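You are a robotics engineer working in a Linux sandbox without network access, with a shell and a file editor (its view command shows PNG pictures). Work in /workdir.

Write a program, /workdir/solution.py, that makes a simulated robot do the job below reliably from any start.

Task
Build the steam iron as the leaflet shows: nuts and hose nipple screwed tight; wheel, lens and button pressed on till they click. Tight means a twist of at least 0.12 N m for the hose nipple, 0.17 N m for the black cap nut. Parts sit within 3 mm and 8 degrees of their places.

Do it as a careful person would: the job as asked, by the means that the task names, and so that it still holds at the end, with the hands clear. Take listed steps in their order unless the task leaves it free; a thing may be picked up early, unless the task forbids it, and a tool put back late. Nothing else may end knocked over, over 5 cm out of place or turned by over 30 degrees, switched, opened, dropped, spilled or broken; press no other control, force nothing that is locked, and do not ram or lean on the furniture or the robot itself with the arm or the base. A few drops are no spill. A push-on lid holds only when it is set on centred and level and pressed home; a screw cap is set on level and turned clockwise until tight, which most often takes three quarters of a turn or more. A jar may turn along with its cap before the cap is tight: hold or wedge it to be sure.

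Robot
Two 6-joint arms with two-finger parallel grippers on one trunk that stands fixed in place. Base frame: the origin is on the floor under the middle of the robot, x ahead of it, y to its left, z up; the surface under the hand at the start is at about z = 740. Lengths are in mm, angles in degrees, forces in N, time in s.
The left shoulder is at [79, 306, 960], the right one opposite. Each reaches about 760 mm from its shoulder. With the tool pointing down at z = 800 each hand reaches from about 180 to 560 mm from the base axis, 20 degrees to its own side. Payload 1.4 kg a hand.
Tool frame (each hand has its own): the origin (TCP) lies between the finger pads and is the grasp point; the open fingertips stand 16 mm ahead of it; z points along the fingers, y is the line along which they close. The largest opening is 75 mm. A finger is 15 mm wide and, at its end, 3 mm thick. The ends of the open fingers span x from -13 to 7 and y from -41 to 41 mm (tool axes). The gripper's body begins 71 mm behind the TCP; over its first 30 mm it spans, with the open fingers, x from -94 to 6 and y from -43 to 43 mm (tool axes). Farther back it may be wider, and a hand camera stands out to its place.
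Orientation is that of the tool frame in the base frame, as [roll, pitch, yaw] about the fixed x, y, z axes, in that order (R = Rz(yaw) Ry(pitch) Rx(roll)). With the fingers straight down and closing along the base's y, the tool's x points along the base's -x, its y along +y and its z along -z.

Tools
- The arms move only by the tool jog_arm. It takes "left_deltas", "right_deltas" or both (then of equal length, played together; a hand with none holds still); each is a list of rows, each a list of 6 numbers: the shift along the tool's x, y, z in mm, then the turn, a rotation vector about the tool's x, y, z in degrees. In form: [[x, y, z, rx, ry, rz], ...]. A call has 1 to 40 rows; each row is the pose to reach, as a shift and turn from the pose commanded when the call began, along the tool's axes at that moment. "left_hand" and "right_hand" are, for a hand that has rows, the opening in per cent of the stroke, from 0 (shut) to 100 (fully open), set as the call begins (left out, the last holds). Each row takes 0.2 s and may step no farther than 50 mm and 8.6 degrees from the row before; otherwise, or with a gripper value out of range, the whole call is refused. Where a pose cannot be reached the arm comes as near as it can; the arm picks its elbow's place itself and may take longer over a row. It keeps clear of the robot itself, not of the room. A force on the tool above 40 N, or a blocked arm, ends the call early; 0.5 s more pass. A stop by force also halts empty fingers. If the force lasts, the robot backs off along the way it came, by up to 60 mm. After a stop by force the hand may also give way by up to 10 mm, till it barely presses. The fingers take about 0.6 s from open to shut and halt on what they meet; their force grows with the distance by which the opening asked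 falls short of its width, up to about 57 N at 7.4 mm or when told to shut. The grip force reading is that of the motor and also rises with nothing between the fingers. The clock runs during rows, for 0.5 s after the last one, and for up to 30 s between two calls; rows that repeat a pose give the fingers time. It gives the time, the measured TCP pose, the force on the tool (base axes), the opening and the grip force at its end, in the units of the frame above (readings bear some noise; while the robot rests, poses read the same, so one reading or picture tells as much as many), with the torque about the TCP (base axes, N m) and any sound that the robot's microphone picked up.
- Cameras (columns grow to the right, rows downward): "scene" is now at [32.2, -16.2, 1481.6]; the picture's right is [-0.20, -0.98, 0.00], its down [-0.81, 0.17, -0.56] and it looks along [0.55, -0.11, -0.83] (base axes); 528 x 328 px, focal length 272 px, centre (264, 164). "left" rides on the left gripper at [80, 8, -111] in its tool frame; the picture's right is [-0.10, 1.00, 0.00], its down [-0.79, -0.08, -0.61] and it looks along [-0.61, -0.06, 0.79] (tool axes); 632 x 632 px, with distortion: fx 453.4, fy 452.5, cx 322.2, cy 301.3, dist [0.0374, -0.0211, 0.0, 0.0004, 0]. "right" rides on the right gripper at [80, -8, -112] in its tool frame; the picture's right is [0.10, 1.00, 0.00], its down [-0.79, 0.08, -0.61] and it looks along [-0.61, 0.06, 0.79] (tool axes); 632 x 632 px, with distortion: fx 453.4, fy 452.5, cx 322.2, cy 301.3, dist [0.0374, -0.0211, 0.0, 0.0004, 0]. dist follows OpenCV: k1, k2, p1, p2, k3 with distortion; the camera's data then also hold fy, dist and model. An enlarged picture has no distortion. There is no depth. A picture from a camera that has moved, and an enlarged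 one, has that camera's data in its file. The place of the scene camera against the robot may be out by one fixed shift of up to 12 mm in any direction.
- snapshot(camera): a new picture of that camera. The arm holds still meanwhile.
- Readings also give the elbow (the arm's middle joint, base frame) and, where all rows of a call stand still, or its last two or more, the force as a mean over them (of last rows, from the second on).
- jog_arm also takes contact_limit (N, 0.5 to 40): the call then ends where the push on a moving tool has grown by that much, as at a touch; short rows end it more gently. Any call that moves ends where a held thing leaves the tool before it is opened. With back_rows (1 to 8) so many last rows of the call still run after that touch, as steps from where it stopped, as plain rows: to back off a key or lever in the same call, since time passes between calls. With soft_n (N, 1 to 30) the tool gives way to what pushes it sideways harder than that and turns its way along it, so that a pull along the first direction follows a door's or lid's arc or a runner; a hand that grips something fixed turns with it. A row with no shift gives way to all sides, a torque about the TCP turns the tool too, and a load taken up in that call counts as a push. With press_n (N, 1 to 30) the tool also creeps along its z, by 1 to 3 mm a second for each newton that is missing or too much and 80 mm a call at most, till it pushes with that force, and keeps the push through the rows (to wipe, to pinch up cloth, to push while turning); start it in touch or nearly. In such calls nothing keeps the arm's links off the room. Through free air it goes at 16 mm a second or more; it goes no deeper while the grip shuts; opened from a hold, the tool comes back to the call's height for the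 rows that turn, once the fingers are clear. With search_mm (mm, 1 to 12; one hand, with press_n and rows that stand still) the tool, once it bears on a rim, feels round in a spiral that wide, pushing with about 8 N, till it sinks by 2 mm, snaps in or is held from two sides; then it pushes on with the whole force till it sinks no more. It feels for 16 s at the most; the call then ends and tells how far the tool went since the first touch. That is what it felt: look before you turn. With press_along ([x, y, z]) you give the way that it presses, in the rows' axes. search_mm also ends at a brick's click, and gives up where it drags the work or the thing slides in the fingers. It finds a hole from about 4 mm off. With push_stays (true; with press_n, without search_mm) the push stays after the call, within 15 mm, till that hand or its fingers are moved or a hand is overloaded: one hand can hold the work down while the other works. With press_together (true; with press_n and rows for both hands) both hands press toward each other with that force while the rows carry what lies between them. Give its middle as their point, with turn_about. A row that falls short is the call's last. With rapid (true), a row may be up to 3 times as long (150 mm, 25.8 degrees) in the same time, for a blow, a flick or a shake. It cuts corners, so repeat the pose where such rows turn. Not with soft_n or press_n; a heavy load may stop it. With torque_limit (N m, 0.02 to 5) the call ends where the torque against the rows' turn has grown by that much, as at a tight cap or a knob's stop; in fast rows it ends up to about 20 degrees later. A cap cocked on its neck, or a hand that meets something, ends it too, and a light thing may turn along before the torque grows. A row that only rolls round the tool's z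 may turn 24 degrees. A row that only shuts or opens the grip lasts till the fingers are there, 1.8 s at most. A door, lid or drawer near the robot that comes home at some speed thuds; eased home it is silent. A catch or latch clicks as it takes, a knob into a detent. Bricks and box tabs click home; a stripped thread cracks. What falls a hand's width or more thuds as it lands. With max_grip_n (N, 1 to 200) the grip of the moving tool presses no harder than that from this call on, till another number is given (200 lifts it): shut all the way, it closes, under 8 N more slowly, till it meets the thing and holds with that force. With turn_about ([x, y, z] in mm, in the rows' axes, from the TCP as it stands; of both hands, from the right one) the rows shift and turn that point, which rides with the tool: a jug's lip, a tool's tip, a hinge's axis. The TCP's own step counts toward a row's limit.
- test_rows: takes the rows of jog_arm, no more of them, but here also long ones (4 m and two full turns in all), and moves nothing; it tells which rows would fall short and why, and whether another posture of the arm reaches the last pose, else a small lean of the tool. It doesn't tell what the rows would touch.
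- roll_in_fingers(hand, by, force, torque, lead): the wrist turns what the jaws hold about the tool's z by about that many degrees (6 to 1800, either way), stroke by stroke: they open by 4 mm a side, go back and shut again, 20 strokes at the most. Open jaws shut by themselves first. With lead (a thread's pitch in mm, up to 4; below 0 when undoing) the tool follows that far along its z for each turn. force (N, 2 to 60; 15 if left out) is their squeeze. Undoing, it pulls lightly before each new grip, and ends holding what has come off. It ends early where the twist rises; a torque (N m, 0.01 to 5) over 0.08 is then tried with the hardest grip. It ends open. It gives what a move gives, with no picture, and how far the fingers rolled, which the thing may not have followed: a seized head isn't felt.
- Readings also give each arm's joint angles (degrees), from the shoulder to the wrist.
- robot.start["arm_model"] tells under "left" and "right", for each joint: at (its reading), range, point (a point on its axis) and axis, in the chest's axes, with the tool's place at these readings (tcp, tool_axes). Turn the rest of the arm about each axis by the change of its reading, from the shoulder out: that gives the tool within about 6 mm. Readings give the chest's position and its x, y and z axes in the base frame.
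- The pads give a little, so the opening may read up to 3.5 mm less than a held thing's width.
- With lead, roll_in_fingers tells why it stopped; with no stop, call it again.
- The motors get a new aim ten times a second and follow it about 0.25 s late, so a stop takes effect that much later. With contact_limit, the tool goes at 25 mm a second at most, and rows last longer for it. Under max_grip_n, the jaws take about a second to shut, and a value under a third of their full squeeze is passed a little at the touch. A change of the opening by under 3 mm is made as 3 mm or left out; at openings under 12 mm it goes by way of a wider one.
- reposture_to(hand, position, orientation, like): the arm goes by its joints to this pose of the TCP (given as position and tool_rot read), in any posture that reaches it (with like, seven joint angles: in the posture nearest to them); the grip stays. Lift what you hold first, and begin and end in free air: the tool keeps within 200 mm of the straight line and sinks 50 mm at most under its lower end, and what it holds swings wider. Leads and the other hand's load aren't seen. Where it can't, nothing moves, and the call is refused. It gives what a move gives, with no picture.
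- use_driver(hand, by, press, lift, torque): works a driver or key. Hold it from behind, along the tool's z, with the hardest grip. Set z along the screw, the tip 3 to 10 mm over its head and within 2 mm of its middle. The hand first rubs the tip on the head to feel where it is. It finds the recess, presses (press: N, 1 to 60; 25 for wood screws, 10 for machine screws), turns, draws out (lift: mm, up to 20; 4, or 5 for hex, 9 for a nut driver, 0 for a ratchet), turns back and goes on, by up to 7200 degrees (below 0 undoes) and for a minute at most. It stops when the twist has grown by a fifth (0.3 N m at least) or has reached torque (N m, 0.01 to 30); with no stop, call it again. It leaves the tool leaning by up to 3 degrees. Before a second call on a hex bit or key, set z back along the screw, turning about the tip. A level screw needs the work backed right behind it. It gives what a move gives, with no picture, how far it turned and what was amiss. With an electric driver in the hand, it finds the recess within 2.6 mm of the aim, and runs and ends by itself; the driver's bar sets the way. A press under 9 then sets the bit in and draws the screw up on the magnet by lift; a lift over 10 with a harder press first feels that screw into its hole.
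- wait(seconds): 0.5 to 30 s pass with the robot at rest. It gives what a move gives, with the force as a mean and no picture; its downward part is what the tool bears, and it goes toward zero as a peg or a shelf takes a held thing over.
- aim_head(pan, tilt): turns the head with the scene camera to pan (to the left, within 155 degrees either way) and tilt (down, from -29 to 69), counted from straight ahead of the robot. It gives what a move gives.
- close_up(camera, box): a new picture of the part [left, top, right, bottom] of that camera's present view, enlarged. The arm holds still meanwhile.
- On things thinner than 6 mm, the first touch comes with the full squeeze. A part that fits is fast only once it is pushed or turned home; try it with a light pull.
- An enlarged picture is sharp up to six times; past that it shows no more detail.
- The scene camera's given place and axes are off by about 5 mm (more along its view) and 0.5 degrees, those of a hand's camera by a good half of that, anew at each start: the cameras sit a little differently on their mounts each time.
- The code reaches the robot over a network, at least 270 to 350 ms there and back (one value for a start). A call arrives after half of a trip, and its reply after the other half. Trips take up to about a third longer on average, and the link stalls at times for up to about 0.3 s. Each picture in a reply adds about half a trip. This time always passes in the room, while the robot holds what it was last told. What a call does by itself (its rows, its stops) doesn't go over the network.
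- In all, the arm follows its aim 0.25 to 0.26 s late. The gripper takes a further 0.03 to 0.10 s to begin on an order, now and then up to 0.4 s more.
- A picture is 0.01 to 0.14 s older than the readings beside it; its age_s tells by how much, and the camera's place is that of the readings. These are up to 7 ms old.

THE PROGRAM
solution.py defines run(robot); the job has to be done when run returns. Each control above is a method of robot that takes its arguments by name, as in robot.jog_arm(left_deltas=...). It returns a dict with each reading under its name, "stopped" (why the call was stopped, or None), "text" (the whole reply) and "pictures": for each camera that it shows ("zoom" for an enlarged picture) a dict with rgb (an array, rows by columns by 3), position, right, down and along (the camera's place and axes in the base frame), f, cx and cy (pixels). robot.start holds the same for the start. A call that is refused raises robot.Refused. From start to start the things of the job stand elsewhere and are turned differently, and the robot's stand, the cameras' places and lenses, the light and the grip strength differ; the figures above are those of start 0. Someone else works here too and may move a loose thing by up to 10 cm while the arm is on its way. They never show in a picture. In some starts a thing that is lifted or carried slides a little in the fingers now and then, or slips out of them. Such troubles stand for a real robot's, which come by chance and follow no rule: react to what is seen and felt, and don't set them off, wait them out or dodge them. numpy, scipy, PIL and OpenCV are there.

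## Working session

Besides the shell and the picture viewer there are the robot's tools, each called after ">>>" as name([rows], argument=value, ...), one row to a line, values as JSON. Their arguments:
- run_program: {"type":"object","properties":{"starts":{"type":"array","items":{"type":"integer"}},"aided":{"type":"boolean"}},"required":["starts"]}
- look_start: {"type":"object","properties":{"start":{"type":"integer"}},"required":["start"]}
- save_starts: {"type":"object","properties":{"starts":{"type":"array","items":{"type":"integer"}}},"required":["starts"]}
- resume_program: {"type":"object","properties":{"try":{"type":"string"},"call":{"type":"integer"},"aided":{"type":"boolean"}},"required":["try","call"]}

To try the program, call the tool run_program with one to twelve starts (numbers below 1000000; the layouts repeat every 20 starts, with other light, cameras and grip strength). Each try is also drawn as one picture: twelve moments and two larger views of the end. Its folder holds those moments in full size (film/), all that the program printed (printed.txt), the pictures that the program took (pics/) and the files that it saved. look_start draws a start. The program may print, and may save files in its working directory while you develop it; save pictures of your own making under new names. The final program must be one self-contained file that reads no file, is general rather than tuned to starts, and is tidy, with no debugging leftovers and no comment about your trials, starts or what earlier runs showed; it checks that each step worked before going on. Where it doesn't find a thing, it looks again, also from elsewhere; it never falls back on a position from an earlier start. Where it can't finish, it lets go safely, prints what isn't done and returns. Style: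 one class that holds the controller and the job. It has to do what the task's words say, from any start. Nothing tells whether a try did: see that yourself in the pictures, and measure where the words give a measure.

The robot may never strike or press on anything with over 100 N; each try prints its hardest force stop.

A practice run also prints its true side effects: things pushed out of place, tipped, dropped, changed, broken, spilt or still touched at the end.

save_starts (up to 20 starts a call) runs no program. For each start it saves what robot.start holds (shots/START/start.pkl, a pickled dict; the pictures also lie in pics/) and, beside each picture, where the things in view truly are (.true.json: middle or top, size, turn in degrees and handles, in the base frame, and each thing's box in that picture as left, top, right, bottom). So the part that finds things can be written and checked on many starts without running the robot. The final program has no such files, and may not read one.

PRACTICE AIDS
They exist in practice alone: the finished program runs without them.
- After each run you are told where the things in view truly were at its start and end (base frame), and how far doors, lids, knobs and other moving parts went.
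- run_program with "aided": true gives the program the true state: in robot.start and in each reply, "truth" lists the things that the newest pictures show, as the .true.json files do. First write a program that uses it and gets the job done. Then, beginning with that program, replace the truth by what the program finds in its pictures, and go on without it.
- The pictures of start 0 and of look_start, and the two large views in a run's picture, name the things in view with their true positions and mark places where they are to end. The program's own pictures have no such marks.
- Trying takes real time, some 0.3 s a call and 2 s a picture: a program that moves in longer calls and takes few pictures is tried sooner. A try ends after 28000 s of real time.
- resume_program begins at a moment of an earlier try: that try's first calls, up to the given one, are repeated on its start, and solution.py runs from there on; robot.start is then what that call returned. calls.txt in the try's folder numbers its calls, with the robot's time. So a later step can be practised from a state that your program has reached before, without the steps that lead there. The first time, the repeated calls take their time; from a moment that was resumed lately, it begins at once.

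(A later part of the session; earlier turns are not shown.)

```bash
cd /workdir && sed -n 610,932p src/h_robot.py
```

```text
        tools, costs = seatings(index)
        able = np.isfinite(costs)
        low = irons[:, None] @ tools[able]
        high = lifted(low, CLEAR - STEPS[index][1][2])
        body = (low[..., 0, :] @ np.c_[cuboid((-94, 108), (-40, 40), (-110,)), np.ones(4)].T).min(-1)
        result = {hand: np.full((len(irons), *costs.shape), np.inf) for hand in SIDE}
        for hand in SIDE:
            result[hand][:, able] = np.where(body > 180, costs[able], np.inf) + self.effort(hand, low) + self.effort(hand, high)
        return result

    def choose_station(self):
        """The place of the iron at which the remaining steps are done with the least strain."""
        now, world = self.where(IRON), self.world(self.assembly())
        places = [self.edge @ level((x, y - self.edge[1, 3], 0), np.radians(yaw))
                  for x in range(55, 240, 20) for y in range(-240, 241, 20) for yaw in range(-180, 180, 15)]
        places = np.array([now] + [T for T in places if apply(inverse(self.edge) @ T, SHAPES[IRON]['skin'])[:, 0].min() > -8
                                   and clearance(SHAPES[IRON], T, world, 15) >= 15])
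        total = np.array([0] + [2 + 0.3 * abs(wrap(yaw_of(T) - yaw_of(now))) for T in places[1:]])
        for index in range(self.done, len(STEPS)):
            kind, putting = STEPS[index][0], self.puttings(index, places)
            ways = [8 + (holds(kind)[2] + putting[hand].min(2)).min(1) for hand in SIDE]
            for name in [name for name in self.loose() if kind_of(name) == kind][:1]:
                ways += [(taking.min(1) + putting[hand].min(2)).min(1) for hand, taking in self.takings(name).items()]
            total += np.min(ways, 0).clip(None, 60)
            if kind in TIGHT:
                total += 20 / (0.3 + np.max([(putting[hand][:, 0] < 4).sum(1) for hand in SIDE], 0))
        self.log('station cost', total[0], total.min())  #dev
        return places[total.argmin()]

    def choose_way(self, name):
        """The cost, hand, hold and spin for taking a part straight to its seat."""
        taking, putting = self.takings(name), self.puttings(self.done, self.where(IRON)[None])
        totals = {hand: taking[hand] + putting[hand][0].min(1)[:, None] for hand in SIDE}
        return min((total.min(), hand, *np.unravel_index(total.argmin(), total.shape)) for hand, total in totals.items())

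    def free_places(self, name):
        """By place and spin: the poses in which a part can stand on the bare table or in a tray."""
        kind, shape, world = kind_of(name), self.shapes[name], self.world([name])
        places = [level((x, y, self.floor((x, y, 0))), yaw) for x in range(240, 620, 30) for y in range(-630, 631, 30)
                  for yaw in np.radians(range(0, 360, 20) if kind in LONG else [0])]
        places = [T for T in places if lies_on(self.bare, apply(T, shape['skin'][::5])) and clearance(shape, T, world, 22) >= 22
                  and apply(inverse(self.edge) @ T, shape['skin'])[:, 0].min() > 20]
        return np.reshape(places, (-1, 1, 4, 4)) @ spins(kind)

    def choose_stop(self, name, taking, putting=None):
        """The cost, hand, hold and place for setting a part down on the bare table, on its way to its seat.

        taking and putting give, by hand and hold, what the ways to this stop and from it cost at their other ends.
        """
        kind, now, places = kind_of(name), self.where(name), self.free_places(name)
        (grips, widths, costs, _), world = holds(kind), self.world([name])
        index = max(self.done, KINDS.index(kind))
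        putting = putting or {hand: cost[0].min(1) for hand, cost in self.puttings(index, self.where(IRON)[None]).items()}
        tools = places[:, None] @ grips[:, None]
        efforts = {hand: self.effort(hand, tools) + self.effort(hand, lifted(tools, 50)) for hand in SIDE}
        onward = np.min([efforts[hand] + (costs + putting[hand])[:, None] for hand in SIDE], 0)
        best = (np.inf,)
        for hand in SIDE:
            arrival = efforts[hand] + taking[hand][:, None]
            totals = arrival.min((1, 2)) + onward.min((1, 2)) + np.linalg.norm(places[:, 0, :2, 3] - now[:2, 3], axis=1) / 300
            for k in np.argsort(totals):
                if totals[k] < best[0]:
                    (hold, spin), _ = both = [np.unravel_index(cost[k].argmin(), cost[k].shape) for cost in (arrival, onward)]
                    room = sum(crowding(tools[k][way], opening_for(widths[way[0]], 5.5), world, TABLE) for way in both)
                    best = min(best, (totals[k] + room, hand, hold, places[k, spin]), key=lambda way: way[0])
        return best

    def choose_release(self, name, ways):
        """The cost, hand, grip, width and pose for letting go of a part so that it stands or can be stood up next.

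        ways lists the cost, hand, grip and width for each way to hold it.
        """
        kind, world, places = kind_of(name), self.world([name]), self.free_places(name).reshape(-1, 4, 4)
        far = np.linalg.norm(places[:, :2, 3] - self.where(name)[:2, 3], axis=1) / 300
        far += np.min([np.abs(np.linalg.norm((places[:, :3, 3] - arm_base(hand))[:, :2], axis=1) - 400) for hand in SIDE], 0) / 100
        options = []
        for cost, hand, grip, width in ways:
            for T, extra, stands in releases(kind, grip, width):
                again = places @ tool_pose(apply(T, middle_of(self.shapes[name])), np.arctan2(-T[1, 2], -T[0, 2]), np.radians(42)) @ pose(-PAD)
                totals = cost + extra + far + self.effort(hand, places @ T @ grip) + self.effort(hand, lifted(places @ T @ grip, 50))
                if not stands and kind not in LONG:
                    totals += np.min([self.effort(arm, again) for arm in SIDE], 0)
                options += [(totals[k], hand, grip, width, places[k] @ T, [] if stands or kind in LONG else [again[k]])
                            for k in np.argsort(totals)[:150] if np.isfinite(totals[k])]
        best = (np.inf,)
        for total, hand, grip, width, T, again in sorted(options, key=lambda option: option[0])[:4000]:
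            if total < best[0]:
                total += sum(crowding(tool, opening_for(width, 6), world, self.floor(T[:3, 3]) - 4) for tool in [T @ grip] + again)
                best = min(best, (total, hand, grip, width, T), key=lambda way: way[0])
        return best

    # ------------------------------------------------------------------------- carrying

    def take(self, hand, name, hold, spin):
        """Grips a part that stands on the table or in a tray."""
        grips, widths, _, _ = holds(kind_of(name))
        self.frames[name] = (None, self.where(name) @ spins(kind_of(name))[spin])
        self.grasp(hand, name, grips[hold], widths[hold])
        self.hold = hold

    def grasp(self, hand, name, grip, width):
        """Brings the tool to a pose in a loose part's frame, by sight, and shuts the fingers."""
        kind, T = kind_of(name), self.where(name) @ grip
        out = unit(UP - T[2, 1] * T[:3, 1])
        rise = ((apply(self.where(name), self.shapes[name]['skin']) - T[:3, 3]) @ out).max() + 22

        def over(T, height):
            return self.aloft(hand, pose(out * height) @ T, 0)

        def above():
            G = self.error_slopes(hand)[:3]
            return over(self.where(name) @ grip, rise + min(3 * np.sqrt(np.trace(G @ self.error_doubt[hand] @ G.T)), 60))

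        self.travel(hand, above(), opening_for(width, 5.5))
        for _ in range(3):
            self.find(hand, [name], self.where(name)[:3, 3] if kind == 'washer' else None)
            if span(gap(self.tool(hand), above())) < 16:
                break
            self.move(hand, above())
        goal, floor = self.where(name) @ grip, self.floor(self.where(name)[:3, 3])
        goal = lifted(goal, max(floor - 0.5 - apply(goal, fingertips(width))[:, 2].min(), 0))
        path = [over(goal, height) for height in np.linspace(rise, 0, 12)]
        self.move(hand, path[0], speed=14.0)
        self.settle(hand, path[0], 2.5, PAD)
        self.follow(hand, path, speed=14.0)
        self.settle(hand, goal, 1.4, PAD)
        if self.tool(hand)[2, 3] > goal[2, 3] + 4:
            raise RuntimeError('the fingers did not get down to the %s' % kind)
        self.set_fingers(hand, 0)
        if not max(width - 4, 1.5) < self.width(hand) < width + 2.5:
            raise RuntimeError('the %s was missed' % kind)
        self.hold, self.unladen[hand] = None, (self.friction[hand].copy(), self.friction_doubt[hand].copy())
        self.friction_doubt[hand][1:5, 1, 1] += np.radians(0.4) ** 2 * (kind in LONG)
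        slid = (inverse(self.where(name) @ grip) @ self.tool(hand))[:3, 3] * [1, 0, 1]
        self.add(name, hand, inverse(grip @ pose(slid)), carried_doubt(grip, spread(1.5, 0.3, 1.5, 0.8, 3, 0.8)))

    def set_down(self, hand, name, place):
        """Lowers a held part to a place on the table, and lets go of it."""
        self.move(hand, self.aloft(hand, lifted(place, -2) @ inverse(self.frames[name][1]), 0), speed=6.0, learn=False)
        self.add(name, None, place, spread(6, 6, 0, 0, 0, 5 * (kind_of(name) in LONG)))
        self.open_fingers(hand, opening_for(self.width(hand), 12 if name == IRON else 6))
        self.rise(hand, apply(place, self.shapes[name]['skin'])[:, 2].max() + 40)

    def stop_over(self, hand, name, place):
        """Carries a held part to a place on the table."""
        self.travel(hand, lifted(place, 35) @ inverse(self.frames[name][1]))
        self.look(hand, [name])
        self.settle(hand, lifted(place, 35) @ inverse(self.frames[name][1]), 4.0, PAD)
        self.set_down(hand, name, place)
        if self.hold is None:
            self.disturbed.add(name)
        else:
            self.find(hand, [name])

    def set_upright(self, name):
        """Picks up a part that has fallen and sets it down as nearly upright as the gripper allows."""
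        kind, T, world, ways = kind_of(name), self.where(name), self.world([name]), []
        floor, whole = self.floor(T[:3, 3]), self.world()
        for grip, width, cost in zip(*clutches(kind)):
            tool = T @ grip
            if tool[2, 2] < -0.55 and abs(tool[2, 1]) < (0.6 if kind in LONG else 0.14):
                rise = max(floor - 0.5 - apply(tool, fingertips(width))[:, 2].min(), 0)
                tool = lifted(tool, rise)
                efforts = {hand: self.effort(hand, tool) + self.effort(hand, lifted(tool, 25)) for hand in SIDE}
                if min(efforts.values()) < np.inf and (rise < 5 or kind == 'washer'):
                    cost += crowding(tool, opening_for(width, 5.5), whole, floor - 2)
                    cost += crowding(tool, width, world, floor - 2) if np.isfinite(cost) else 0
                    cost += rise / 3 + 8 * tool[2, 1] ** 2 + (np.pi - lean_of(tool)) ** 2 + np.linalg.norm(grip[:2, 3]) / 25 * (kind in LONG)
                    ways += [(cost + efforts[hand], hand, inverse(T) @ tool, width) for hand in SIDE if cost + efforts[hand] < np.inf]
        way = self.choose_release(name, sorted(ways, key=lambda way: way[0])[:120])
        self.log('upright', name, len(ways), *way[:2], *([np.degrees(np.pi - lean_of(T @ way[2])), np.degrees(lean_of(way[4])), way[4][:3, 3]] if len(way) > 1 else []))  #dev
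        if not np.isfinite(way[0]):
            raise RuntimeError('the %s cannot be picked up where it lies' % kind)
        _, hand, grip, width, place = way
        self.grasp(hand, name, grip, width)
        self.stop_over(hand, name, place)

    def relay(self, name, limit=np.inf, putting=None):
        """Moves a loose part to a better place on the table if that costs less than limit; tells whether it did."""
        taking = self.takings(name)
        way = self.choose_stop(name, {hand: taking[hand].min(1) for hand in SIDE}, putting)
        self.log('stop', *way[:3], way[-1][:2, 3] if len(way) > 1 else '')  #dev
        if way[0] < limit:
            _, hand, hold, place = way
            self.take(hand, name, hold, taking[hand][hold].argmin())
            self.stop_over(hand, name, place)
        return way[0] < limit

    def fetch(self, name):
        """Takes a part up, by way of a stop on the table if that spares the arms much strain."""
        for stops in range(3):
            cost, hand, hold, spin = self.choose_way(name)
            self.log('way', name, cost, hand, hold, spin)  #dev
            if cost < 9 or stops == 2 or not self.relay(name, cost - 4):
                break
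        if not np.isfinite(cost):
            raise RuntimeError('the %s cannot be brought to its seat' % kind_of(name))
        self.take(hand, name, hold, spin)

    def rake(self, hand, name):
        """Draws a part that stands too far off nearer, in the loop of the element."""
        hook, inward = self.part_for(0), bearing(hand, self.where(name)[:3, 3]) + np.pi
        if not np.isfinite(self.takings(hook)[hand][RAKE, 0]):
            costs = np.where(np.arange(len(holds('element')[0])) == RAKE, 0, np.inf)
            if not self.relay(hook, putting={arm: costs if arm == hand else costs + np.inf for arm in SIDE}):
                raise RuntimeError('there is no room to take the element as a rake')
        self.take(hand, hook, RAKE, 0)
        world = self.world([name])

        def loop_at(shift, pitch, height=6.0):
            T = level(self.where(name)[:3, 3] + shift + UP * height, inward) @ pose(R=turn(1, -np.radians(pitch))) @ pose((-LOOP_X, 0, 0))
            lift = next((z for z in range(0, 10, 2) if clearance(self.shapes[hook], lifted(T, z), world, 0) >= 0), 10)
            return lifted(T, lift) @ inverse(self.frames[hook][1])

        draws = [turn(2, inward + angle)[:, 0] * length for angle in np.radians(range(-30, 31, 10)) for length in range(10, 81, 4)]
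        draws = [draw for draw in draws if all(clearance(self.shapes[name], pose(share * draw) @ self.where(name), world, 2) >= 2
                                               for share in np.linspace(0.1, 1, 10))]
        draw = min(draws, key=lambda draw: np.linalg.norm(self.where(name)[:3, 3] + draw - arm_base(hand)), default=None)
        if draw is None:
            raise RuntimeError('there is no room to draw the %s nearer' % kind_of(name))
        short = 4 * turn(2, inward)[:, 0]
        pitch = next((pitch for pitch in (10, 8, 6, 4) if self.aim(hand, loop_at(short, pitch))[2] > STRETCHED), 2)
        self.log('rake', self.where(name)[:3, 3], draw, pitch, [(p, round(np.degrees(self.aim(hand, loop_at(short, p))[2])), round(apply(loop_at(short, p) @ self.frames[hook][1], (-68, 0, 4))[2] - TABLE)) for p in (2, 4, 6, 8, 10)], round(apply(loop_at(draw + LOOP_SLACK * unit(draw), 12) @ self.frames[hook][1], (-68, 0, 4))[2] - TABLE))  #dev
        self.travel(hand, loop_at(short, pitch, 75))
        for height in (75, 58):
            self.settle(hand, loop_at(short, pitch, height), 2.5, apply(self.frames[hook][1], (LOOP_X, 0, 0)))
            self.find(hand, [name, hook], self.where(name)[:3, 3] + UP * 30, 1.8)
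        for height in (58, 27):
            self.move(hand, loop_at(short, pitch, height), speed=8.0)
            self.settle(hand, loop_at(short, pitch, height), 2.0, apply(self.frames[hook][1], (LOOP_X, 0, 0)))
        self.move(hand, loop_at(short, pitch), speed=5.0, learn=False)
        self.move(hand, loop_at(draw + LOOP_SLACK * unit(draw), 12), speed=5.0, learn=False)
        self.move(hand, loop_at(draw, 12), speed=5.0, learn=False)
        self.move(hand, loop_at(draw, 12, 65), speed=8.0)
        self.add(name, None, pose(draw) @ self.where(name), spread(6, 6, 0, 0, 0, 0))
        self.find(hand, [name], self.where(name)[:3, 3] + UP * 30, 1.8)
        self.put_aside()

    def gather(self):
        """Brings the thermostat within easy reach, while the element is still at hand as a rake."""
        name = self.part_for(KINDS.index('thermostat'))
        for _ in range(4):
            place = self.where(name)[:3, 3]
            hand = min(SIDE, key=lambda hand: np.linalg.norm(place - arm_base(hand)))
            if np.linalg.norm((place - arm_base(hand))[:2]) < 675:
                return
            self.travel(hand, self.aloft(hand, tool_pose(place, bearing(hand, place), np.radians(35)), TABLE + 110), 30)
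            self.find(hand, [name])
            if not self.relay(name):
                self.rake(hand, name)

    def shift_iron(self):
        """Takes the iron by a stud to where it is built best, in as many goes as the arms need."""
        goal, (grips, _, _, firm) = self.choose_station(), holds(IRON)
        for _ in range(5):
            now = self.where(IRON)
            if span(gap(now, goal)) < 18:
                return
            taking, world, ways = self.takings(IRON), self.world(self.assembly()), [(np.inf,)]
            swing = wrap(yaw_of(goal) - yaw_of(now))
            for share, turning in itertools.product((1, 0.75, 0.5, 0.3), (swing, swing - np.copysign(2 * np.pi, swing))):
                path = np.array([level(now[:3, 3] + s * (goal - now)[:3, 3], yaw_of(now) + s * turning)
                                 for s in np.linspace(0, share, 25)])
                if clearance(SHAPES[IRON], path[-1], world, 8) < 8:
                    continue
                for lift, hand in itertools.product((3, 30, 75), SIDE):
                    if min(clearance(SHAPES[IRON], lifted(T, max(lift - 15, 0)), world, 8) for T in path[2:]) >= 8:
                        costs = taking[hand][:, 0] + self.effort(hand, lifted(path, lift)[:, None] @ grips).max(0)
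                        costs[(firm & (self.done < 7)) != (lift > 3)] = np.inf
                        ways.append((costs.min() + 14 * (1 - share) + abs(turning) + lift / 25, hand, costs.argmin(), lift, path))
            way = min(ways, key=lambda way: way[0])
            self.log('shift', *way[:4])  #dev
            if not np.isfinite(way[0]):
                return
            _, hand, hold, lift, path = way
            self.take(hand, IRON, hold, 0)
            tools = lifted(path @ grips[hold], lift)
            self.move(hand, tools[0], speed=14.0)
            self.settle(hand, tools[0], 4.0, PAD)
            self.follow(hand, tools, speed=25.0 if lift > 3 else 10.0)
            self.set_down(hand, IRON, path[-1])
            if not self.look(hand, [IRON]):
                self.survey()

    # ------------------------------------------------------------------------- putting together

    def seat(self):
        """This step's seat on the iron, shifted with the part that guides it."""
        kind, seat, entry, _ = STEPS[self.done]
        for name in self.assembly():
            if kind_of(name) == GUIDES.get(kind):
                T = self.frames[name][1]
                return np.r_[apply(T, (*seat[:2], entry - T[2, 3]))[:2], seat[2]]
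        return np.array(seat, float)

    def offsets(self, name):
        """Where the middle of a part's foot, or its two holes, stand from this step's seat."""
        ends = spots((-STUD_X, STUD_X) if kind_of(name) in LONG else (0,), (0,), 0)
        parent, T = self.frames[name]
        if parent in SIDE:
            T = inverse(self.where(IRON)) @ self.tool(parent) @ T
        return apply(T, ends) - ends - self.seat()

    def height(self, name):
        return self.offsets(name)[:, 2].max()

    def choose_spin(self, hand, name, present=None):
        """How a held part is best turned about its seat, as it lies in the fingers, and where it is let go."""
        kind, iron = KINDS[self.done], self.where(IRON)
        planned = self.puttings(self.done, iron[None])[hand][0, self.hold]
        ways = [(np.inf,)]
        for spin in np.flatnonzero(np.isfinite(planned)):
            T = pose(self.seat()) @ spins(kind)[spin] @ inverse(self.frames[name][1])
            cost, drop = seating(self.done, T, holds(kind)[1][self.hold])
            ways.append((planned[spin] + cost + min(self.effort(hand, iron @ T), 10) - 2 * (spin == present), spin, drop))
        if not np.isfinite(min(ways)[0]):
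            self.put_aside()
            raise RuntimeError('the seat of the %s cannot be reached with this hold' % kind)
        return min(ways)[1:]

    def mount(self, hand, name):
        """Brings a held part over its seat, lines it up by sight and puts it on."""
        kind, seat, entry, ending = STEPS[self.done]
```

```bash
cd /workdir && cat src/g_plan.py src/e_parts.py
```

```text
# ----------------------------------------------------------------------------- the job and the ways to hold its parts

IRON = 'soleplate'

# In the leaflet's order: part, its seat on the soleplate, the height at which its foot meets its guide, how it ends.
STEPS = (
    ('element', (0, 0, SOLE_TOP), PAD_TOP, 'lay'),
    ('plate', (0, 0, PAD_TOP), STUD_TOP, 'slide'),
    ('fuse', (FUSE_X, 0, PAD_TOP), PLATE_TOP, 'push'),
    ('thermostat', (0, 0, PAD_TOP), PLATE_TOP, 'lay'),
    ('spacer', (-STUD_X, 0, PLATE_TOP), STUD_TOP, 'slide'),
    ('spacer', (STUD_X, 0, PLATE_TOP), STUD_TOP, 'slide'),
    ('cover', (0, 0, STRIP_TOP - 45.3), STUD_TOP - 33, 'slide'),
    ('wheel', (0, 0, STRIP_TOP + 1), PAD_TOP + 45, 'snap'),
    ('lens', (LENS_X, 0, STRIP_TOP), STRIP_TOP + 6, 'snap'),
    ('nipple', (*STUB, STRIP_TOP), STRIP_TOP + 9.2, 'screw'),
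    ('post', (-STUD_X, 0, STRIP_TOP), STUD_TOP, 'slide'),
    ('post', (STUD_X, 0, STRIP_TOP), STUD_TOP, 'slide'),
    ('handle', (0, 0, POST_TOP), STUD_TOP, 'slide'),
    ('washer', (-STUD_X, 0, HANDLE_TOP), STUD_TOP, 'slide'),
    ('washer', (STUD_X, 0, HANDLE_TOP), STUD_TOP, 'slide'),
    ('nut', (-STUD_X, 0, HANDLE_TOP + 2.8), STUD_TOP, 'screw'),
    ('nut', (STUD_X, 0, HANDLE_TOP + 2.8), STUD_TOP, 'screw'),
    ('button', (BUTTON_X, 0, HANDLE_TOP), HANDLE_TOP + 6, 'snap'),
)
KINDS = [step[0] for step in STEPS]
TIGHT = {'nipple': 0.12, 'nut': 0.17}

# The parts whose seat moves with another part than the soleplate.
GUIDES = {'fuse': 'plate', 'thermostat': 'plate', 'wheel': 'thermostat', 'lens': 'cover', 'nipple': 'cover', 'button': 'handle'}

# Where a part is gripped: x, y and the height of the fingertips; the tool's yaws in the part's frame; the width held.
GRIPS = {
    'soleplate': [((x, 0, z), range(0, 360, 15), 5.8) for x in (-STUD_X, STUD_X) for z in (70, 100, 131)],
    'element': [((68, 21, 11), (90,), 15.8), ((68, -21, 11), (-90,), 15.8), ((68, 0, 5), (0, 180), 66)],
    'plate': [((x, 0, 2), (0, 180), 51.7) for x in (-32, 0, 32)],
    'cover': [((x, 0, 37.5), (0, 180), 37.7) for x in (-25, 0, 25)] + [((*STUB, 46.5), (-78, -64, -50, 102, 116, 130), 7.7)],
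    'handle': [((x, 0, 6), (0, 180), 27.8) for x in (-25, 0, 25)],
    'fuse': [((0, 0, 11), (0,), 11.6)],
    'thermostat': [((0, 0, 26), (0,), 9), ((0, 0, 38), (0,), 6)],
    'spacer': [((0, 0, 5), (0,), 16)],
    'wheel': [((0, 0, 4), (0,), 31)],
    'lens': [((0, 0, 3), (0,), 14)],
    'nipple': [((0, 0, 2.5), (0,), 20.2)],
    'post': [((0, 0, 20), (0,), 16.9)],
    'washer': [((0, 0, -3), (0,), 18.6)],
    'nut': [((0, 0, 3), (0,), 22.4)],
    'button': [((0, 0, 3), (0,), 15.4)],
}
TILTS = (0, -13, 13, -24, 24, 35, 44, 50, 55)
PAD = np.array([0.0, 0.0, 9.0])
# The gripper is taken to be larger by this share of the distance from its pads, since its angle is not exact.
FLARE = 0.04
WORKROOM = make_shape(hulls=[cuboid((-120, 100), (-60, 60), (0, 220))])
ROBOT = make_shape(hulls=[cuboid((100, 172), (-450, 450), (TABLE, 925))])


def kind_of(name):
    return name.split()[0]


def names_of(kind):
    return ['%s %d' % (kind, index) for index, other in enumerate(KINDS) if other == kind]


@functools.lru_cache(None)
def holds(kind):
    """The tool poses in a part's frame by which it can be held: with widths, costs and whether they hold it firmly."""
    found = []
    for ((x, y, z), yaws, width), tilt in itertools.product(GRIPS[kind], TILTS):
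        for yaw in np.radians(yaws):
            T = tool_pose((0, 0, 0), yaw, np.radians(tilt)) @ pose(-PAD)
            tip = apply(T, fingertips(0))[:, 2].min()
            cost, firm = (tilt / 20) ** 2 + (width < 8) + 5 * (width > 60), abs(y) < 25
            if kind == IRON:
                cost, firm = cost + 8 * np.cos(yaw) ** 2 + z / 60, abs(np.cos(yaw)) < 0.4 and z < 120
            elif not firm:
                cost += 12 * abs(np.sin(yaw - np.radians(116)))
            elif kind != 'element':
                cost += abs(x) / 50
            found.append((pose((x, y, z - tip)) @ T, width, cost + 4 * (not firm), firm))
    return [np.array(column) for column in zip(*found)]


# The hold by which the element's loop points straight ahead, and where a part lies when the loop draws it.
RAKE = np.abs(holds('element')[0][:, 0, 2] + np.sin(np.radians(44))).argmin()
LOOP_X, LOOP_SLACK = -40.5, 11.3


def spins(kind):
    """The turns about its axis that leave a part the same."""
    return np.array([level((0, 0, 0), yaw) for yaw in np.radians([0] if kind in LONG else range(0, 360, 15))])


def solid_world(bodies):
    """Joins (shape, pose) pairs to one shape in their common frame."""
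    solids = [(normals @ T[:3, :3].T, offsets - normals @ T[:3, :3].T @ T[:3, 3], apply(T, centre), radius)
              for shape, T in bodies for normals, offsets, centre, radius in shape['solids']]
    return {'skin': np.vstack([apply(T, shape['skin']) for shape, T in bodies]), 'solids': solids}


def distance(solids, points, limit):
    """How far points stay outside of convex solids, up to limit; negative within them."""
    if len(points):
        centres, radii = (np.array([solid[k] for solid in solids]) for k in (2, 3))
        near = cdist(centres, points) < radii[:, None] + limit
        for k in np.flatnonzero(near.any(1)):
            limit = min(limit, (points[near[k]] @ solids[k][0].T + solids[k][1]).max(1).min())
    return limit


def clearance(shape, T, world, limit):
    points, skin = apply(T, shape['skin']), world['skin']
    skin = skin[((skin > points.min(0) - limit) & (skin < points.max(0) + limit)).all(1)]
    return distance(world['solids'], points, distance(shape['solids'], apply(inverse(T), skin), limit))


def crowding(T, width, world, floor):
    """What it costs to have the gripper this near to other things and its body this near to the floor."""
    for flare, cost in ((FLARE, 0), (0, 4)):
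        shape = gripper_shape(round(width), flare)
        if apply(T, shape['skin'][shape['skin'][:, 2] < -30])[:, 2].min() > floor + 10 - 100 * flare:
            room = clearance(shape, T, world, 6.0)
            if room > 0.8:
                return cost + 3 * (1 - room / 6) ** 2
    return np.inf


def opening_for(width, room):
    return min(width + 2 * room, 75.0)


@functools.lru_cache(None)
def built_before(index):
    return solid_world([(SHAPES[IRON], np.eye(4))] + [(SHAPES[step[0]], pose(step[1])) for step in STEPS[:index]])


def seating(index, T, width):
    """What it costs in a step to have the tool at T on the soleplate, and how far above T it lets go."""
    _, seat, entry, ending = STEPS[index]
    best = (np.inf, 0)
    for drop in (0, 5, 10, 20, 30, 42) if ending == 'slide' else (0,):
        if drop / 12 < best[0] and drop <= max(entry - seat[2] - 7, 0):
            best = min(best, (drop / 12 + crowding(lifted(T, drop), opening_for(width, 3), built_before(index), 0), drop))
    return best


@functools.lru_cache(None)
def seatings(index):
    """For a step, by hold and spin: the tool's pose on the soleplate and its cost."""
    kind, seat = STEPS[index][:2]
    grips, widths, _, firm = holds(kind)
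    tools = pose(seat) @ spins(kind) @ grips[:, None]
    costs = [[seating(index, T, width)[0] if able else np.inf for T in row] for row, width, able in zip(tools, widths, firm)]
    return tools, np.array(costs)


def carried_doubt(grip, doubt):
    """A covariance about the pads, in the tool's axes, as one of the part that is held by this grip."""
    R, p = grip[:3, :3], apply(grip, PAD)
    move = np.block([[R, np.cross(p, R.T).T], [np.zeros((3, 3)), R]])
    return move @ doubt @ move.T


def longest_run(flags):
    """The slice of the longest stretch of true flags."""
    edges = np.flatnonzero(np.diff(np.r_[0, flags, 0])).reshape(-1, 2)
    return slice(*max(edges, key=np.ptp, default=(0, 0)))


# ----------------------------------------------------------------------------- the parts
# Each part stands on z = 0. The long ones have their origin between the studs and x towards the heel.

TABLE, TRAY_FLOOR, TRAY_RIM = 740.0, 744.0, 756.0
STUD_X, STUD_TOP = 47.5, 141.6
SOLE_TOP, PAD_TOP, PLATE_TOP, STRIP_TOP, POST_TOP, HANDLE_TOP = 14.0, 23.0, 31.0, 59.8, 104.8, 126.8
FUSE_X, LENS_X, BUTTON_X, STUB = -25.9, -70.4, -74.3, (66.6, 34.8)


def hull_outline(nose, corner, heel, half_widths):
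    return mirrored([(nose, 0)] + list(zip((-100, -80, -60, -40, -20, 0, 20, 45, 70, corner, heel), half_widths)))


def stud_holes(r, z):
    return join(ring(r, z, -STUD_X), ring(r, z, STUD_X))


def soleplate_shape():
    outline = hull_outline(-115.7, 87.6, 91.4, (12.8, 26.5, 37.3, 45.5, 50.9, 54.0, 54.9, 54.5, 53.5, 52.0, 48.1))
    pad = mirrored([(-40.5 - 21.3 * np.cos(a), 21.3 * np.sin(a)) for a in np.linspace(0, np.pi / 2, 5)] + [(57.9, 21.3)])
    stud = [(2.9, PAD_TOP), (2.9, 120.0), (2.9, STUD_TOP - 0.9), (2.0, STUD_TOP)]
    return join(slab(outline, 2.0, SOLE_TOP), slab(pad, SOLE_TOP, PAD_TOP, False),
                *(lathe(stud, x, creases=(0, 1, 3)) for x in (-STUD_X, STUD_X)))


def element_shape():
    bend = [(-40.5 - 27.75 * np.sin(a), 27.75 * np.cos(a), 3.9) for a in np.linspace(0, np.pi, 9)]
    tube = [(60, 27.75, 3.9), *bend, (60, -27.75, 3.9)]
    return join(*(rod(a, b, 4.0) for a, b in zip(tube, tube[1:])), block(60, 75.8, 33, 0, 18.7),
                *(lathe([(2.9, 18.7), (2.9, 21.1)], 68, y) for y in (-22, 22)))


def cover_shape():
    outline = hull_outline(-111.0, 84.9, 88.7, (9.3, 23.0, 33.6, 42.5, 48.0, 51.1, 52.1, 51.6, 50.7, 49.4, 45.6))
    label = raised([(7.5, -42.9), (67.4, -42.9), (67.4, -27.1), (7.5, -27.1)], 35.5)
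    return join(slab(outline, 0, 35.5, False), block(-79.2, 77.3, 18.85, 35.5, 45.3), wire(label, True),
                stud_holes(3.8, 45.3), ring(5.85, 45.3), lathe([(4, 45.3), (4, 50.2), (2.9, 51.4)], LENS_X),
                lathe([(7.7, 35.5), (7.7, 45.8), (3.85, 45.8), (3.85, 53.5), (3, 54.6)], *STUB, creases=(0, 1, 2, 4)))


SHAPES = {
    'soleplate': soleplate_shape(),
    'element': element_shape(),
    'plate': join(block(-57.35, 57.35, 25.85, 0.3, 7.8), stud_holes(3.5, 7.8), ring(6.5, 7.8, FUSE_X), ring(12.95, 7.8)),
    'cover': cover_shape(),
    'handle': join(bar(-85.4, 67.3, 13.9, 22, 4.6), stud_holes(3.5, 22), stud_holes(3.5, 0),
                   lathe([(4, 22), (4, 27), (3.1, 28)], BUTTON_X)),
    'fuse': lathe([(5.9, 0.6), (5.9, 4), (5.7, 4), (5.7, 16.8), (5.9, 16.8), (5.9, 19.7), (5, 20.9)], creases=(0, 1, 4, 5, 6)),
    'thermostat': lathe([(12.45, 0), (12.45, 5.5), (12.45, 18.6), (11.6, 19.4), (4.5, 19.4), (4.5, 36.8), (3, 36.8),
                         (3, 44), (2, 45)], creases=(0, 1, 2, 4, 5, 8)),
    'spacer': join(lathe([(8, 0), (8, 15.5)]), ring(3.5, 14.8), ring(3.5, 0)),
    'wheel': join(lathe([(15.5, 0), (15.5, 12.3), (14.7, 13.7)]), ring(9.85, 14), ring(3.2, 0)),
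    'lens': join(lathe([(7, 0), (7, 10.8), (5, 12.9)]), ring(4.2, 0)),
    'nipple': join(lathe([(10.1, 0), (10.1, 12), (5.15, 12), (5.15, 21), (6.2, 22), (6.2, 26.9), (4.6, 28.6)],
                         creases=(0, 1, 2, 4, 5, 6)), ring(2.1, 28.6), ring(4.2, 0)),
    'post': join(lathe([(8.45, 0), (8.45, 45)]), ring(3.5, 44.5), ring(3.5, 0)),
    'washer': join(lathe([(9.3, 0), (9.3, 2.6)]), ring(3.5, 2.6), ring(3.5, 0)),
    'nut': join(lathe([(11.2, 0), (11.2, 15.6), (8.5, 18.2)]), ring(3.3, 0)),
    'button': join(lathe([(7.7, 0), (7.7, 11), (5.75, 13)]), ring(4.2, 0)),
}
```

```bash
cd /workdir && cat src/f_survey.py; grep -n "survey iron\|SETBACK" runs/021_start118/log.txt | head -30
```

```text
# ----------------------------------------------------------------------------- finding the parts from above

MAP_X, MAP_Y = (150.0, 900.0), (-720.0, 720.0)
LONG = ('soleplate', 'cover', 'plate', 'handle', 'element')

# Ranges of log(red / green), log(blue / green) and log brightness, counted from those of the bench.
COLOURS = {
    'table': ((-0.06, 0.06), (-0.06, 0.08), (-1.0, 0.5)),
    'tray': ((-0.15, 0.06), (0.25, 0.6), (-0.7, 0.6)),
    'steel': ((0.14, 0.28), (0.03, 0.18), (-0.4, 0.9)),
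    'white': ((0.12, 0.32), (-0.02, 0.17), (0.5, 2.0)),
    'dark': ((0.12, 0.3), (0.05, 0.24), (-3.0, -0.3)),
    'black': ((-0.08, 0.26), (0.08, 0.45), (-3.0, -0.8)),
    'red': ((1.05, 3.0), (-0.4, 0.5), (-1.5, 0.6)),
    'brown': ((0.55, 1.0), (-0.16, 0.12), (-1.0, 0.2)),
    'copper': ((0.52, 0.8), (-0.4, -0.12), (-0.6, 0.7)),
    'cork': ((0.4, 0.54), (-0.42, -0.22), (-0.3, 0.7)),
    'yellow': ((0.3, 0.6), (-3.5, -1.1), (-0.35, 0.8)),
    'brass': ((0.15, 0.75), (-3.0, -0.5), (-2.0, -0.4)),
    'green': ((-0.8, -0.3), (-0.5, -0.12), (-1.3, 0.3)),
}


def spots(xs, ys, z):
    return cuboid(xs, ys, (z,))


def halo(r, height):
    """Points beside a round part that is seen from the side of -x."""
    points = circle(r + 3.5, 0, 12)
    points[points[:, 0] > 1, 2] = height
    return np.vstack([points, spots((0,), (-r - 3.5, r + 3.5), height / 2)])


def hull_halo(z):
    return raised(hull_outline(-127, 96, 101, (23, 36, 47, 55, 60, 63, 64, 64, 63, 61, 25)), z)


# Where each part shows which colour; the first colour is the one that is sought.
SWATCHES = {
    'soleplate': {'steel': np.vstack([spots((-25, 0, 25, 50, 80), (-44, 44), 13), spots((-102, -90, 83), (0,), 13),
                                      spots((-70,), (-26, 26), 13)]), 'ground': hull_halo(6)},
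    'cover': {'dark': spots((-60, -25, 20, 35, 60, 72), (-14, 14), 45), 'ground': hull_halo(20),
              'steel': np.vstack([spots((-45, -20), (-32, 32), 35), spots((5, 25, 45), (40,), 35), spots((-97, -90), (0,), 35)])},
    'plate': {'dark': np.vstack([spots((-53, -26, 0, 26, 53), (-21, 21), 8), spots((20, 26, 32), (0,), 8)]),
              'ground': np.vstack([spots((-50, 0, 50), (-33, 33), 4), spots((-64, 64), (-20, 20), 4), spots((0, FUSE_X), (0,), 6)])},
    'handle': {'cork': spots((-81, -60, -30, 0, 30, 62), (-8, 8), 22),
               'ground': np.vstack([spots((-70, -10, 50), (-24, 24), 11), spots((-96, 78), (-8, 8), 11)])},
    'element': {'copper': np.vstack([spots((-40, -10, 20, 45), (-28, 28), 6), spots((-62,), (-19, 19), 6), [(-70, 0, 6)]]),
                'white': spots((68,), (-29, -10, 10, 29), 19), 'ground': spots((-30, 0, 30), (-40, -15, 15, 40), 2)},
    'thermostat': {'green': np.array([(-12, 0, 12), (-9, 8, 12), (-9, -8, 12), (-8, 0, 19), (0, 9, 19), (0, -9, 19)]),
                   'ground': halo(12.5, 19)},
    'wheel': {'steel': circle(6, 14, 6), 'dark': circle(12.5, 14, 8), 'ground': halo(15.5, 13)},
    'post': {'black': cuboid((-7,), (-4, 4), (6, 18, 30, 39)), 'dark': circle(6, 45, 6), 'ground': halo(8.5, 45)},
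    'nut': {'dark': np.vstack([circle(7, 18, 6), [(0, 0, 18)]]), 'black': spots((-10,), (-4, 4), 7), 'ground': halo(11.2, 16)},
    'nipple': {'brass': np.vstack([circle(7.5, 12, 6), [(-10, 0, 6), (-5, 0, 18)]]), 'ground': halo(10.2, 29)},
    'spacer': {'white': circle(5.8, 15.5, 8), 'ground': halo(8, 15.5)},
    'lens': {'yellow': circle(3.5, 13, 6), 'ground': halo(7, 12)},
    'button': {'red': circle(4, 13, 6), 'ground': halo(7.7, 12)},
    'fuse': {'brown': cuboid((-5.3,), (-2, 2), (8, 12)), 'steel': circle(2, 21, 4), 'ground': halo(6, 21)},
    'washer': {'steel': circle(6.5, 2.6, 10), 'ground': circle(14, 0, 12)},
}


def camera_pose(picture):
    u, _, v = np.linalg.svd(np.c_[picture['right'], picture['down'], picture['along']])
    return pose(picture['position'], u @ v)


def map_points(rows, columns, z=TRAY_FLOOR):
    return np.stack(np.broadcast_arrays(MAP_X[1] - rows, MAP_Y[1] - columns, z), -1)


def table_map(pictures, camera):
    """Joins a camera's pictures to a view straight down, a pixel to a mm at the trays' floor, and gives its camera."""
    eye = camera[:3, 3]
    floor = map_points(*np.mgrid[:MAP_X[1] - MAP_X[0], :MAP_Y[1] - MAP_Y[0]])
    total, weights = np.zeros(floor.shape, np.float32), np.full(floor.shape[:2], 1e-6, np.float32)
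    for picture in pictures:
        local = apply(inverse(camera), floor)
        uv = local[..., :2] / local[..., 2:].clip(1) * picture['f'] + [picture['cx'] - 0.5, picture['cy'] - 0.5]
        weight = np.minimum(uv, picture['rgb'].shape[1::-1] - uv - 1).min(2).clip(0, 30)
        total += weight[..., None] * sample(np.asarray(picture['rgb'], np.float32), uv)
        weights += weight
    picture = {'rgb': total / weights[..., None], 'f': eye[2] - TRAY_FLOOR, 'cx': MAP_Y[1] - eye[1] + 0.5,
               'cy': MAP_X[1] - eye[0] + 0.5}
    return dict(make_view(picture, 'map'), seen=weights > 3), pose(eye, np.array([[0, -1, 0], [-1, 0, 0], [0, 0, -1.0]]))


def colour_maps(image):
    """How well each pixel fits each colour, from 0 to 1."""
    logs = np.log(image + 4)
    tone = np.dstack([logs[..., 0] - logs[..., 1], logs[..., 2] - logs[..., 1], logs.mean(2)])
    tone -= np.median(tone[(tone[..., 0] < -0.1) & (tone[..., 1] < tone[..., 0] + 0.33) & (tone[..., 2] > 3)], 0)

    def match(ranges):
        miss = [np.maximum(np.maximum(low - tone[..., k], tone[..., k] - high), 0) / soft
                for k, ((low, high), soft) in enumerate(zip(ranges, (0.04, 0.05, 0.12)))]
        return np.exp(-sum(m * m for m in miss))

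    def smooth(values):
        return cv2.GaussianBlur(cv2.resize(values, None, fx=0.1, fy=0.1, interpolation=cv2.INTER_AREA), (0, 0), 2.5)

    ground = np.maximum(match(COLOURS['table']), match(COLOURS['tray']))
    tone[..., 2] -= cv2.resize(smooth(ground * (tone[..., 2] - 0.05)) / (smooth(ground) + 0.02), ground.shape[::-1])
    maps = {name: match(ranges) for name, ranges in COLOURS.items()}
    return dict(maps, ground=np.maximum(maps['table'], maps['tray']))


def likely_poses(view, camera, colours, kind, z, allowed, count):
    """The best poses, with their scores, at which a part's swatches lie on their colours."""
    swatches = SWATCHES[kind]
    key, points = next(iter(swatches.items()))
    stride, size = (4, 41) if kind in LONG else (1, 7)
    near = cv2.blur(colours[key] * allowed, (size * (2 if kind == 'element' else 1),) * 2) > 0.08
    rows, columns = (stride * k for k in np.nonzero((near & allowed)[::stride, ::stride]))
    if not len(rows):
        return []
    eye = camera[:3, 3]
    places = eye + (map_points(rows, columns) - eye) * (eye[2] - z - points[0, 2]) / (eye[2] - TRAY_FLOOR)
    places[:, 2] = z
    away = np.arctan2(places[:, 1] - eye[1], places[:, 0] - eye[0])
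    yaws = [np.full(len(places), a) for a in np.radians(np.arange(0, 360, 6))] if kind in LONG else [away]
    scores = np.ones((len(yaws), len(places)))
    for score, yaw in zip(scores, yaws):
        for colour, points in swatches.items():
            keep = np.flatnonzero(score > 0.15)
            turned = np.exp(1j * yaw[keep])[:, None] * (points[:, 0] + 1j * points[:, 1])
            world = places[keep, None] + np.stack(np.broadcast_arrays(turned.real, turned.imag, points[:, 2]), -1)
            uv = project(view, camera, world)[0].round().astype(int).clip(0, np.array(allowed.shape[::-1]) - 1)
            score[keep] *= 0.05 + 0.95 * colours[colour][uv[..., 1], uv[..., 0]].mean(1)
    found = []
    while len(found) < count and scores.max() > 0.15:
        k, i = np.unravel_index(scores.argmax(), scores.shape)
        found.append((scores[k, i], level(places[i], yaws[k][i])))
        alike = np.abs(wrap(np.array(yaws) - yaws[k][i])) < 1.0
        scores[alike & (np.linalg.norm(places - places[i], axis=1) < (40 if kind in LONG else 15))] = 0
    return found


def refined(view, camera, kind, T, score, fitted):
    """Fits a part, with what is fitted to it, to the map; gives the score with the edges' say, and the pose."""
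    frames = {'map': (None, camera), kind: (None, T), **{name: (kind, place) for name, place in fitted.items()}}
    shapes = {name: SHAPES[kind_of(name)] for name in [kind, *fitted]}
    sights, doubt = [(view, name) for name in shapes], spread(5, 5, 0, 0, 0, 4) if kind in LONG else spread(3, 3, 0, 0, 0, 0)
    frames, support, _ = fit(frames, shapes, sights, {kind: doubt}, [(view, list(shapes))])
    shares, counts = np.transpose(support)
    return score * (shares @ counts) / max(counts.sum(), 1), frames[kind][1]


def lies_on(mask, points):
    rows, columns = (np.array([MAP_X[1], MAP_Y[1]]) - points[:, :2]).astype(int).T
    return 0 <= min(rows.min(), columns.min()) and rows.max() < len(mask) and columns.max() < mask.shape[1] and mask[rows, columns].all()


def paint(mask, view, camera, T, shape, value, corner=0):
    """Sets the pixels that a body takes up, in a mask that begins at a corner of the view."""
    for corners in shape['hulls']:
        uv = project(view, camera, apply(T, corners))[0] - corner
        cv2.fillConvexPoly(mask, cv2.convexHull(uv.clip(-9999, 9999).round().astype(np.int32)), value)


def blobs(mask, closing, least):
    """The outlines of the large patches of a mask."""
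    mask = cv2.morphologyEx(mask.astype(np.uint8), cv2.MORPH_OPEN, np.ones((3, 3), np.uint8))
    mask = cv2.morphologyEx(mask, cv2.MORPH_CLOSE, np.ones((closing, closing), np.uint8))
    outlines = cv2.findContours(mask, cv2.RETR_EXTERNAL, cv2.CHAIN_APPROX_NONE)[0]
    return [outline[:, 0] for outline in outlines if cv2.contourArea(outline) > least]


TRAY = make_shape(hulls=[cuboid((s * 152, s * 160), (-133, 133), (0, 16)) for s in (1, -1)]
                  + [cuboid((-160, 160), (s * 125, s * 133), (0, 16)) for s in (1, -1)])
RIB_HEIGHT = 8.0
RIB = make_shape(hulls=[cuboid((-12, 12), (-4, 4), (-RIB_HEIGHT, 0))])
LEAFLET = make_shape(hulls=[np.vstack([spots((0, 193), (-215, 215), 0), spots((96,), (-215, 215), 266)])])


def find_trays(colours, eye):
    """The trays' poses, with x along their longer side."""
    poses = []
    for outline in blobs(colours['tray'] > 0.6, 5, 35000):
        corners = map_points(*cv2.boxPoints(cv2.minAreaRect(outline)).T[::-1])
        corners = eye + (corners - eye) * (eye[2] - TRAY_RIM + 4) / (eye[2] - TRAY_FLOOR)
        side = max(corners[1] - corners[0], corners[2] - corners[1], key=np.linalg.norm)
        poses.append(level([*corners.mean(0)[:2], TABLE], np.arctan2(side[1], side[0])))
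    return poses


def near_edge(outline):
    """The middle and the direction, away from the robot, of a patch's edge on the robot's side."""
    lowest = np.zeros(outline[:, 0].max() + 1)
    np.maximum.at(lowest, outline[:, 0], outline[:, 1])
    columns = np.flatnonzero(lowest > np.median(lowest[lowest > 0]) - 45)
    points = map_points(lowest[columns], columns)[:, :2]
    dx, dy, x, y = cv2.fitLine(points.astype(np.float32), cv2.DIST_WELSCH, 0, 0.01, 0.01).ravel()
    middle = np.mean(points[[0, -1], 1])
    return level((x + (middle - y) * dx / dy, middle, TABLE), np.arctan(-dx / dy))
5:  15.3 c16 survey iron [(0.39, [508.0, -254.0], -93), (0.14, [506.0, -302.0], 86), (0.17, [508.0, -266.0], 86), (0.17, [509.0, -271.0], -94)]
33:  51.0 c25 SETBACK 0 the soleplate was missed
36:  60.5 c38 survey iron [(0.38, [508.0, -257.0], -92), (0.14, [506.0, -305.0], 86), (0.16, [508.0, -266.0], 86), (0.16, [509.0, -271.0], -94)]
64:  88.8 c48 SETBACK 0 the soleplate was missed
67:  98.2 c61 survey iron [(0.38, [508.0, -257.0], -92), (0.14, [507.0, -301.0], 87), (0.17, [508.0, -266.0], 86), (0.17, [509.0, -216.0], -90)]
95: 127.0 c71 SETBACK 0 the soleplate was missed
98: 136.6 c84 survey iron [(0.38, [508.0, -257.0], -92), (0.14, [506.0, -302.0], 86), (0.16, [508.0, -266.0], 86), (0.18, [508.0, -228.0], -90)]
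124: 164.9 c91 SETBACK 0 the soleplate was missed
127: 174.3 c104 survey iron [(0.39, [508.0, -257.0], -92), (0.14, [506.0, -302.0], 86), (0.16, [508.0, -266.0], 86), (0.17, [509.0, -216.0], -91)]
154: 203.5 c112 SETBACK 0 the soleplate was missed
157: 213.2 c125 survey iron [(0.38, [507.0, -257.0], -92), (0.14, [506.0, -301.0], 86), (0.16, [508.0, -266.0], 86), (0.17, [509.0, -214.0], -93)]
183: 240.2 c132 SETBACK 0 the soleplate was missed
186: 249.7 c145 survey iron [(0.38, [508.0, -257.0], -92), (0.14, [506.0, -300.0], 86), (0.16, [508.0, -266.0], 86), (0.16, [509.0, -217.0], -91)]
212: 275.9 c152 SETBACK 0 the soleplate was missed
```

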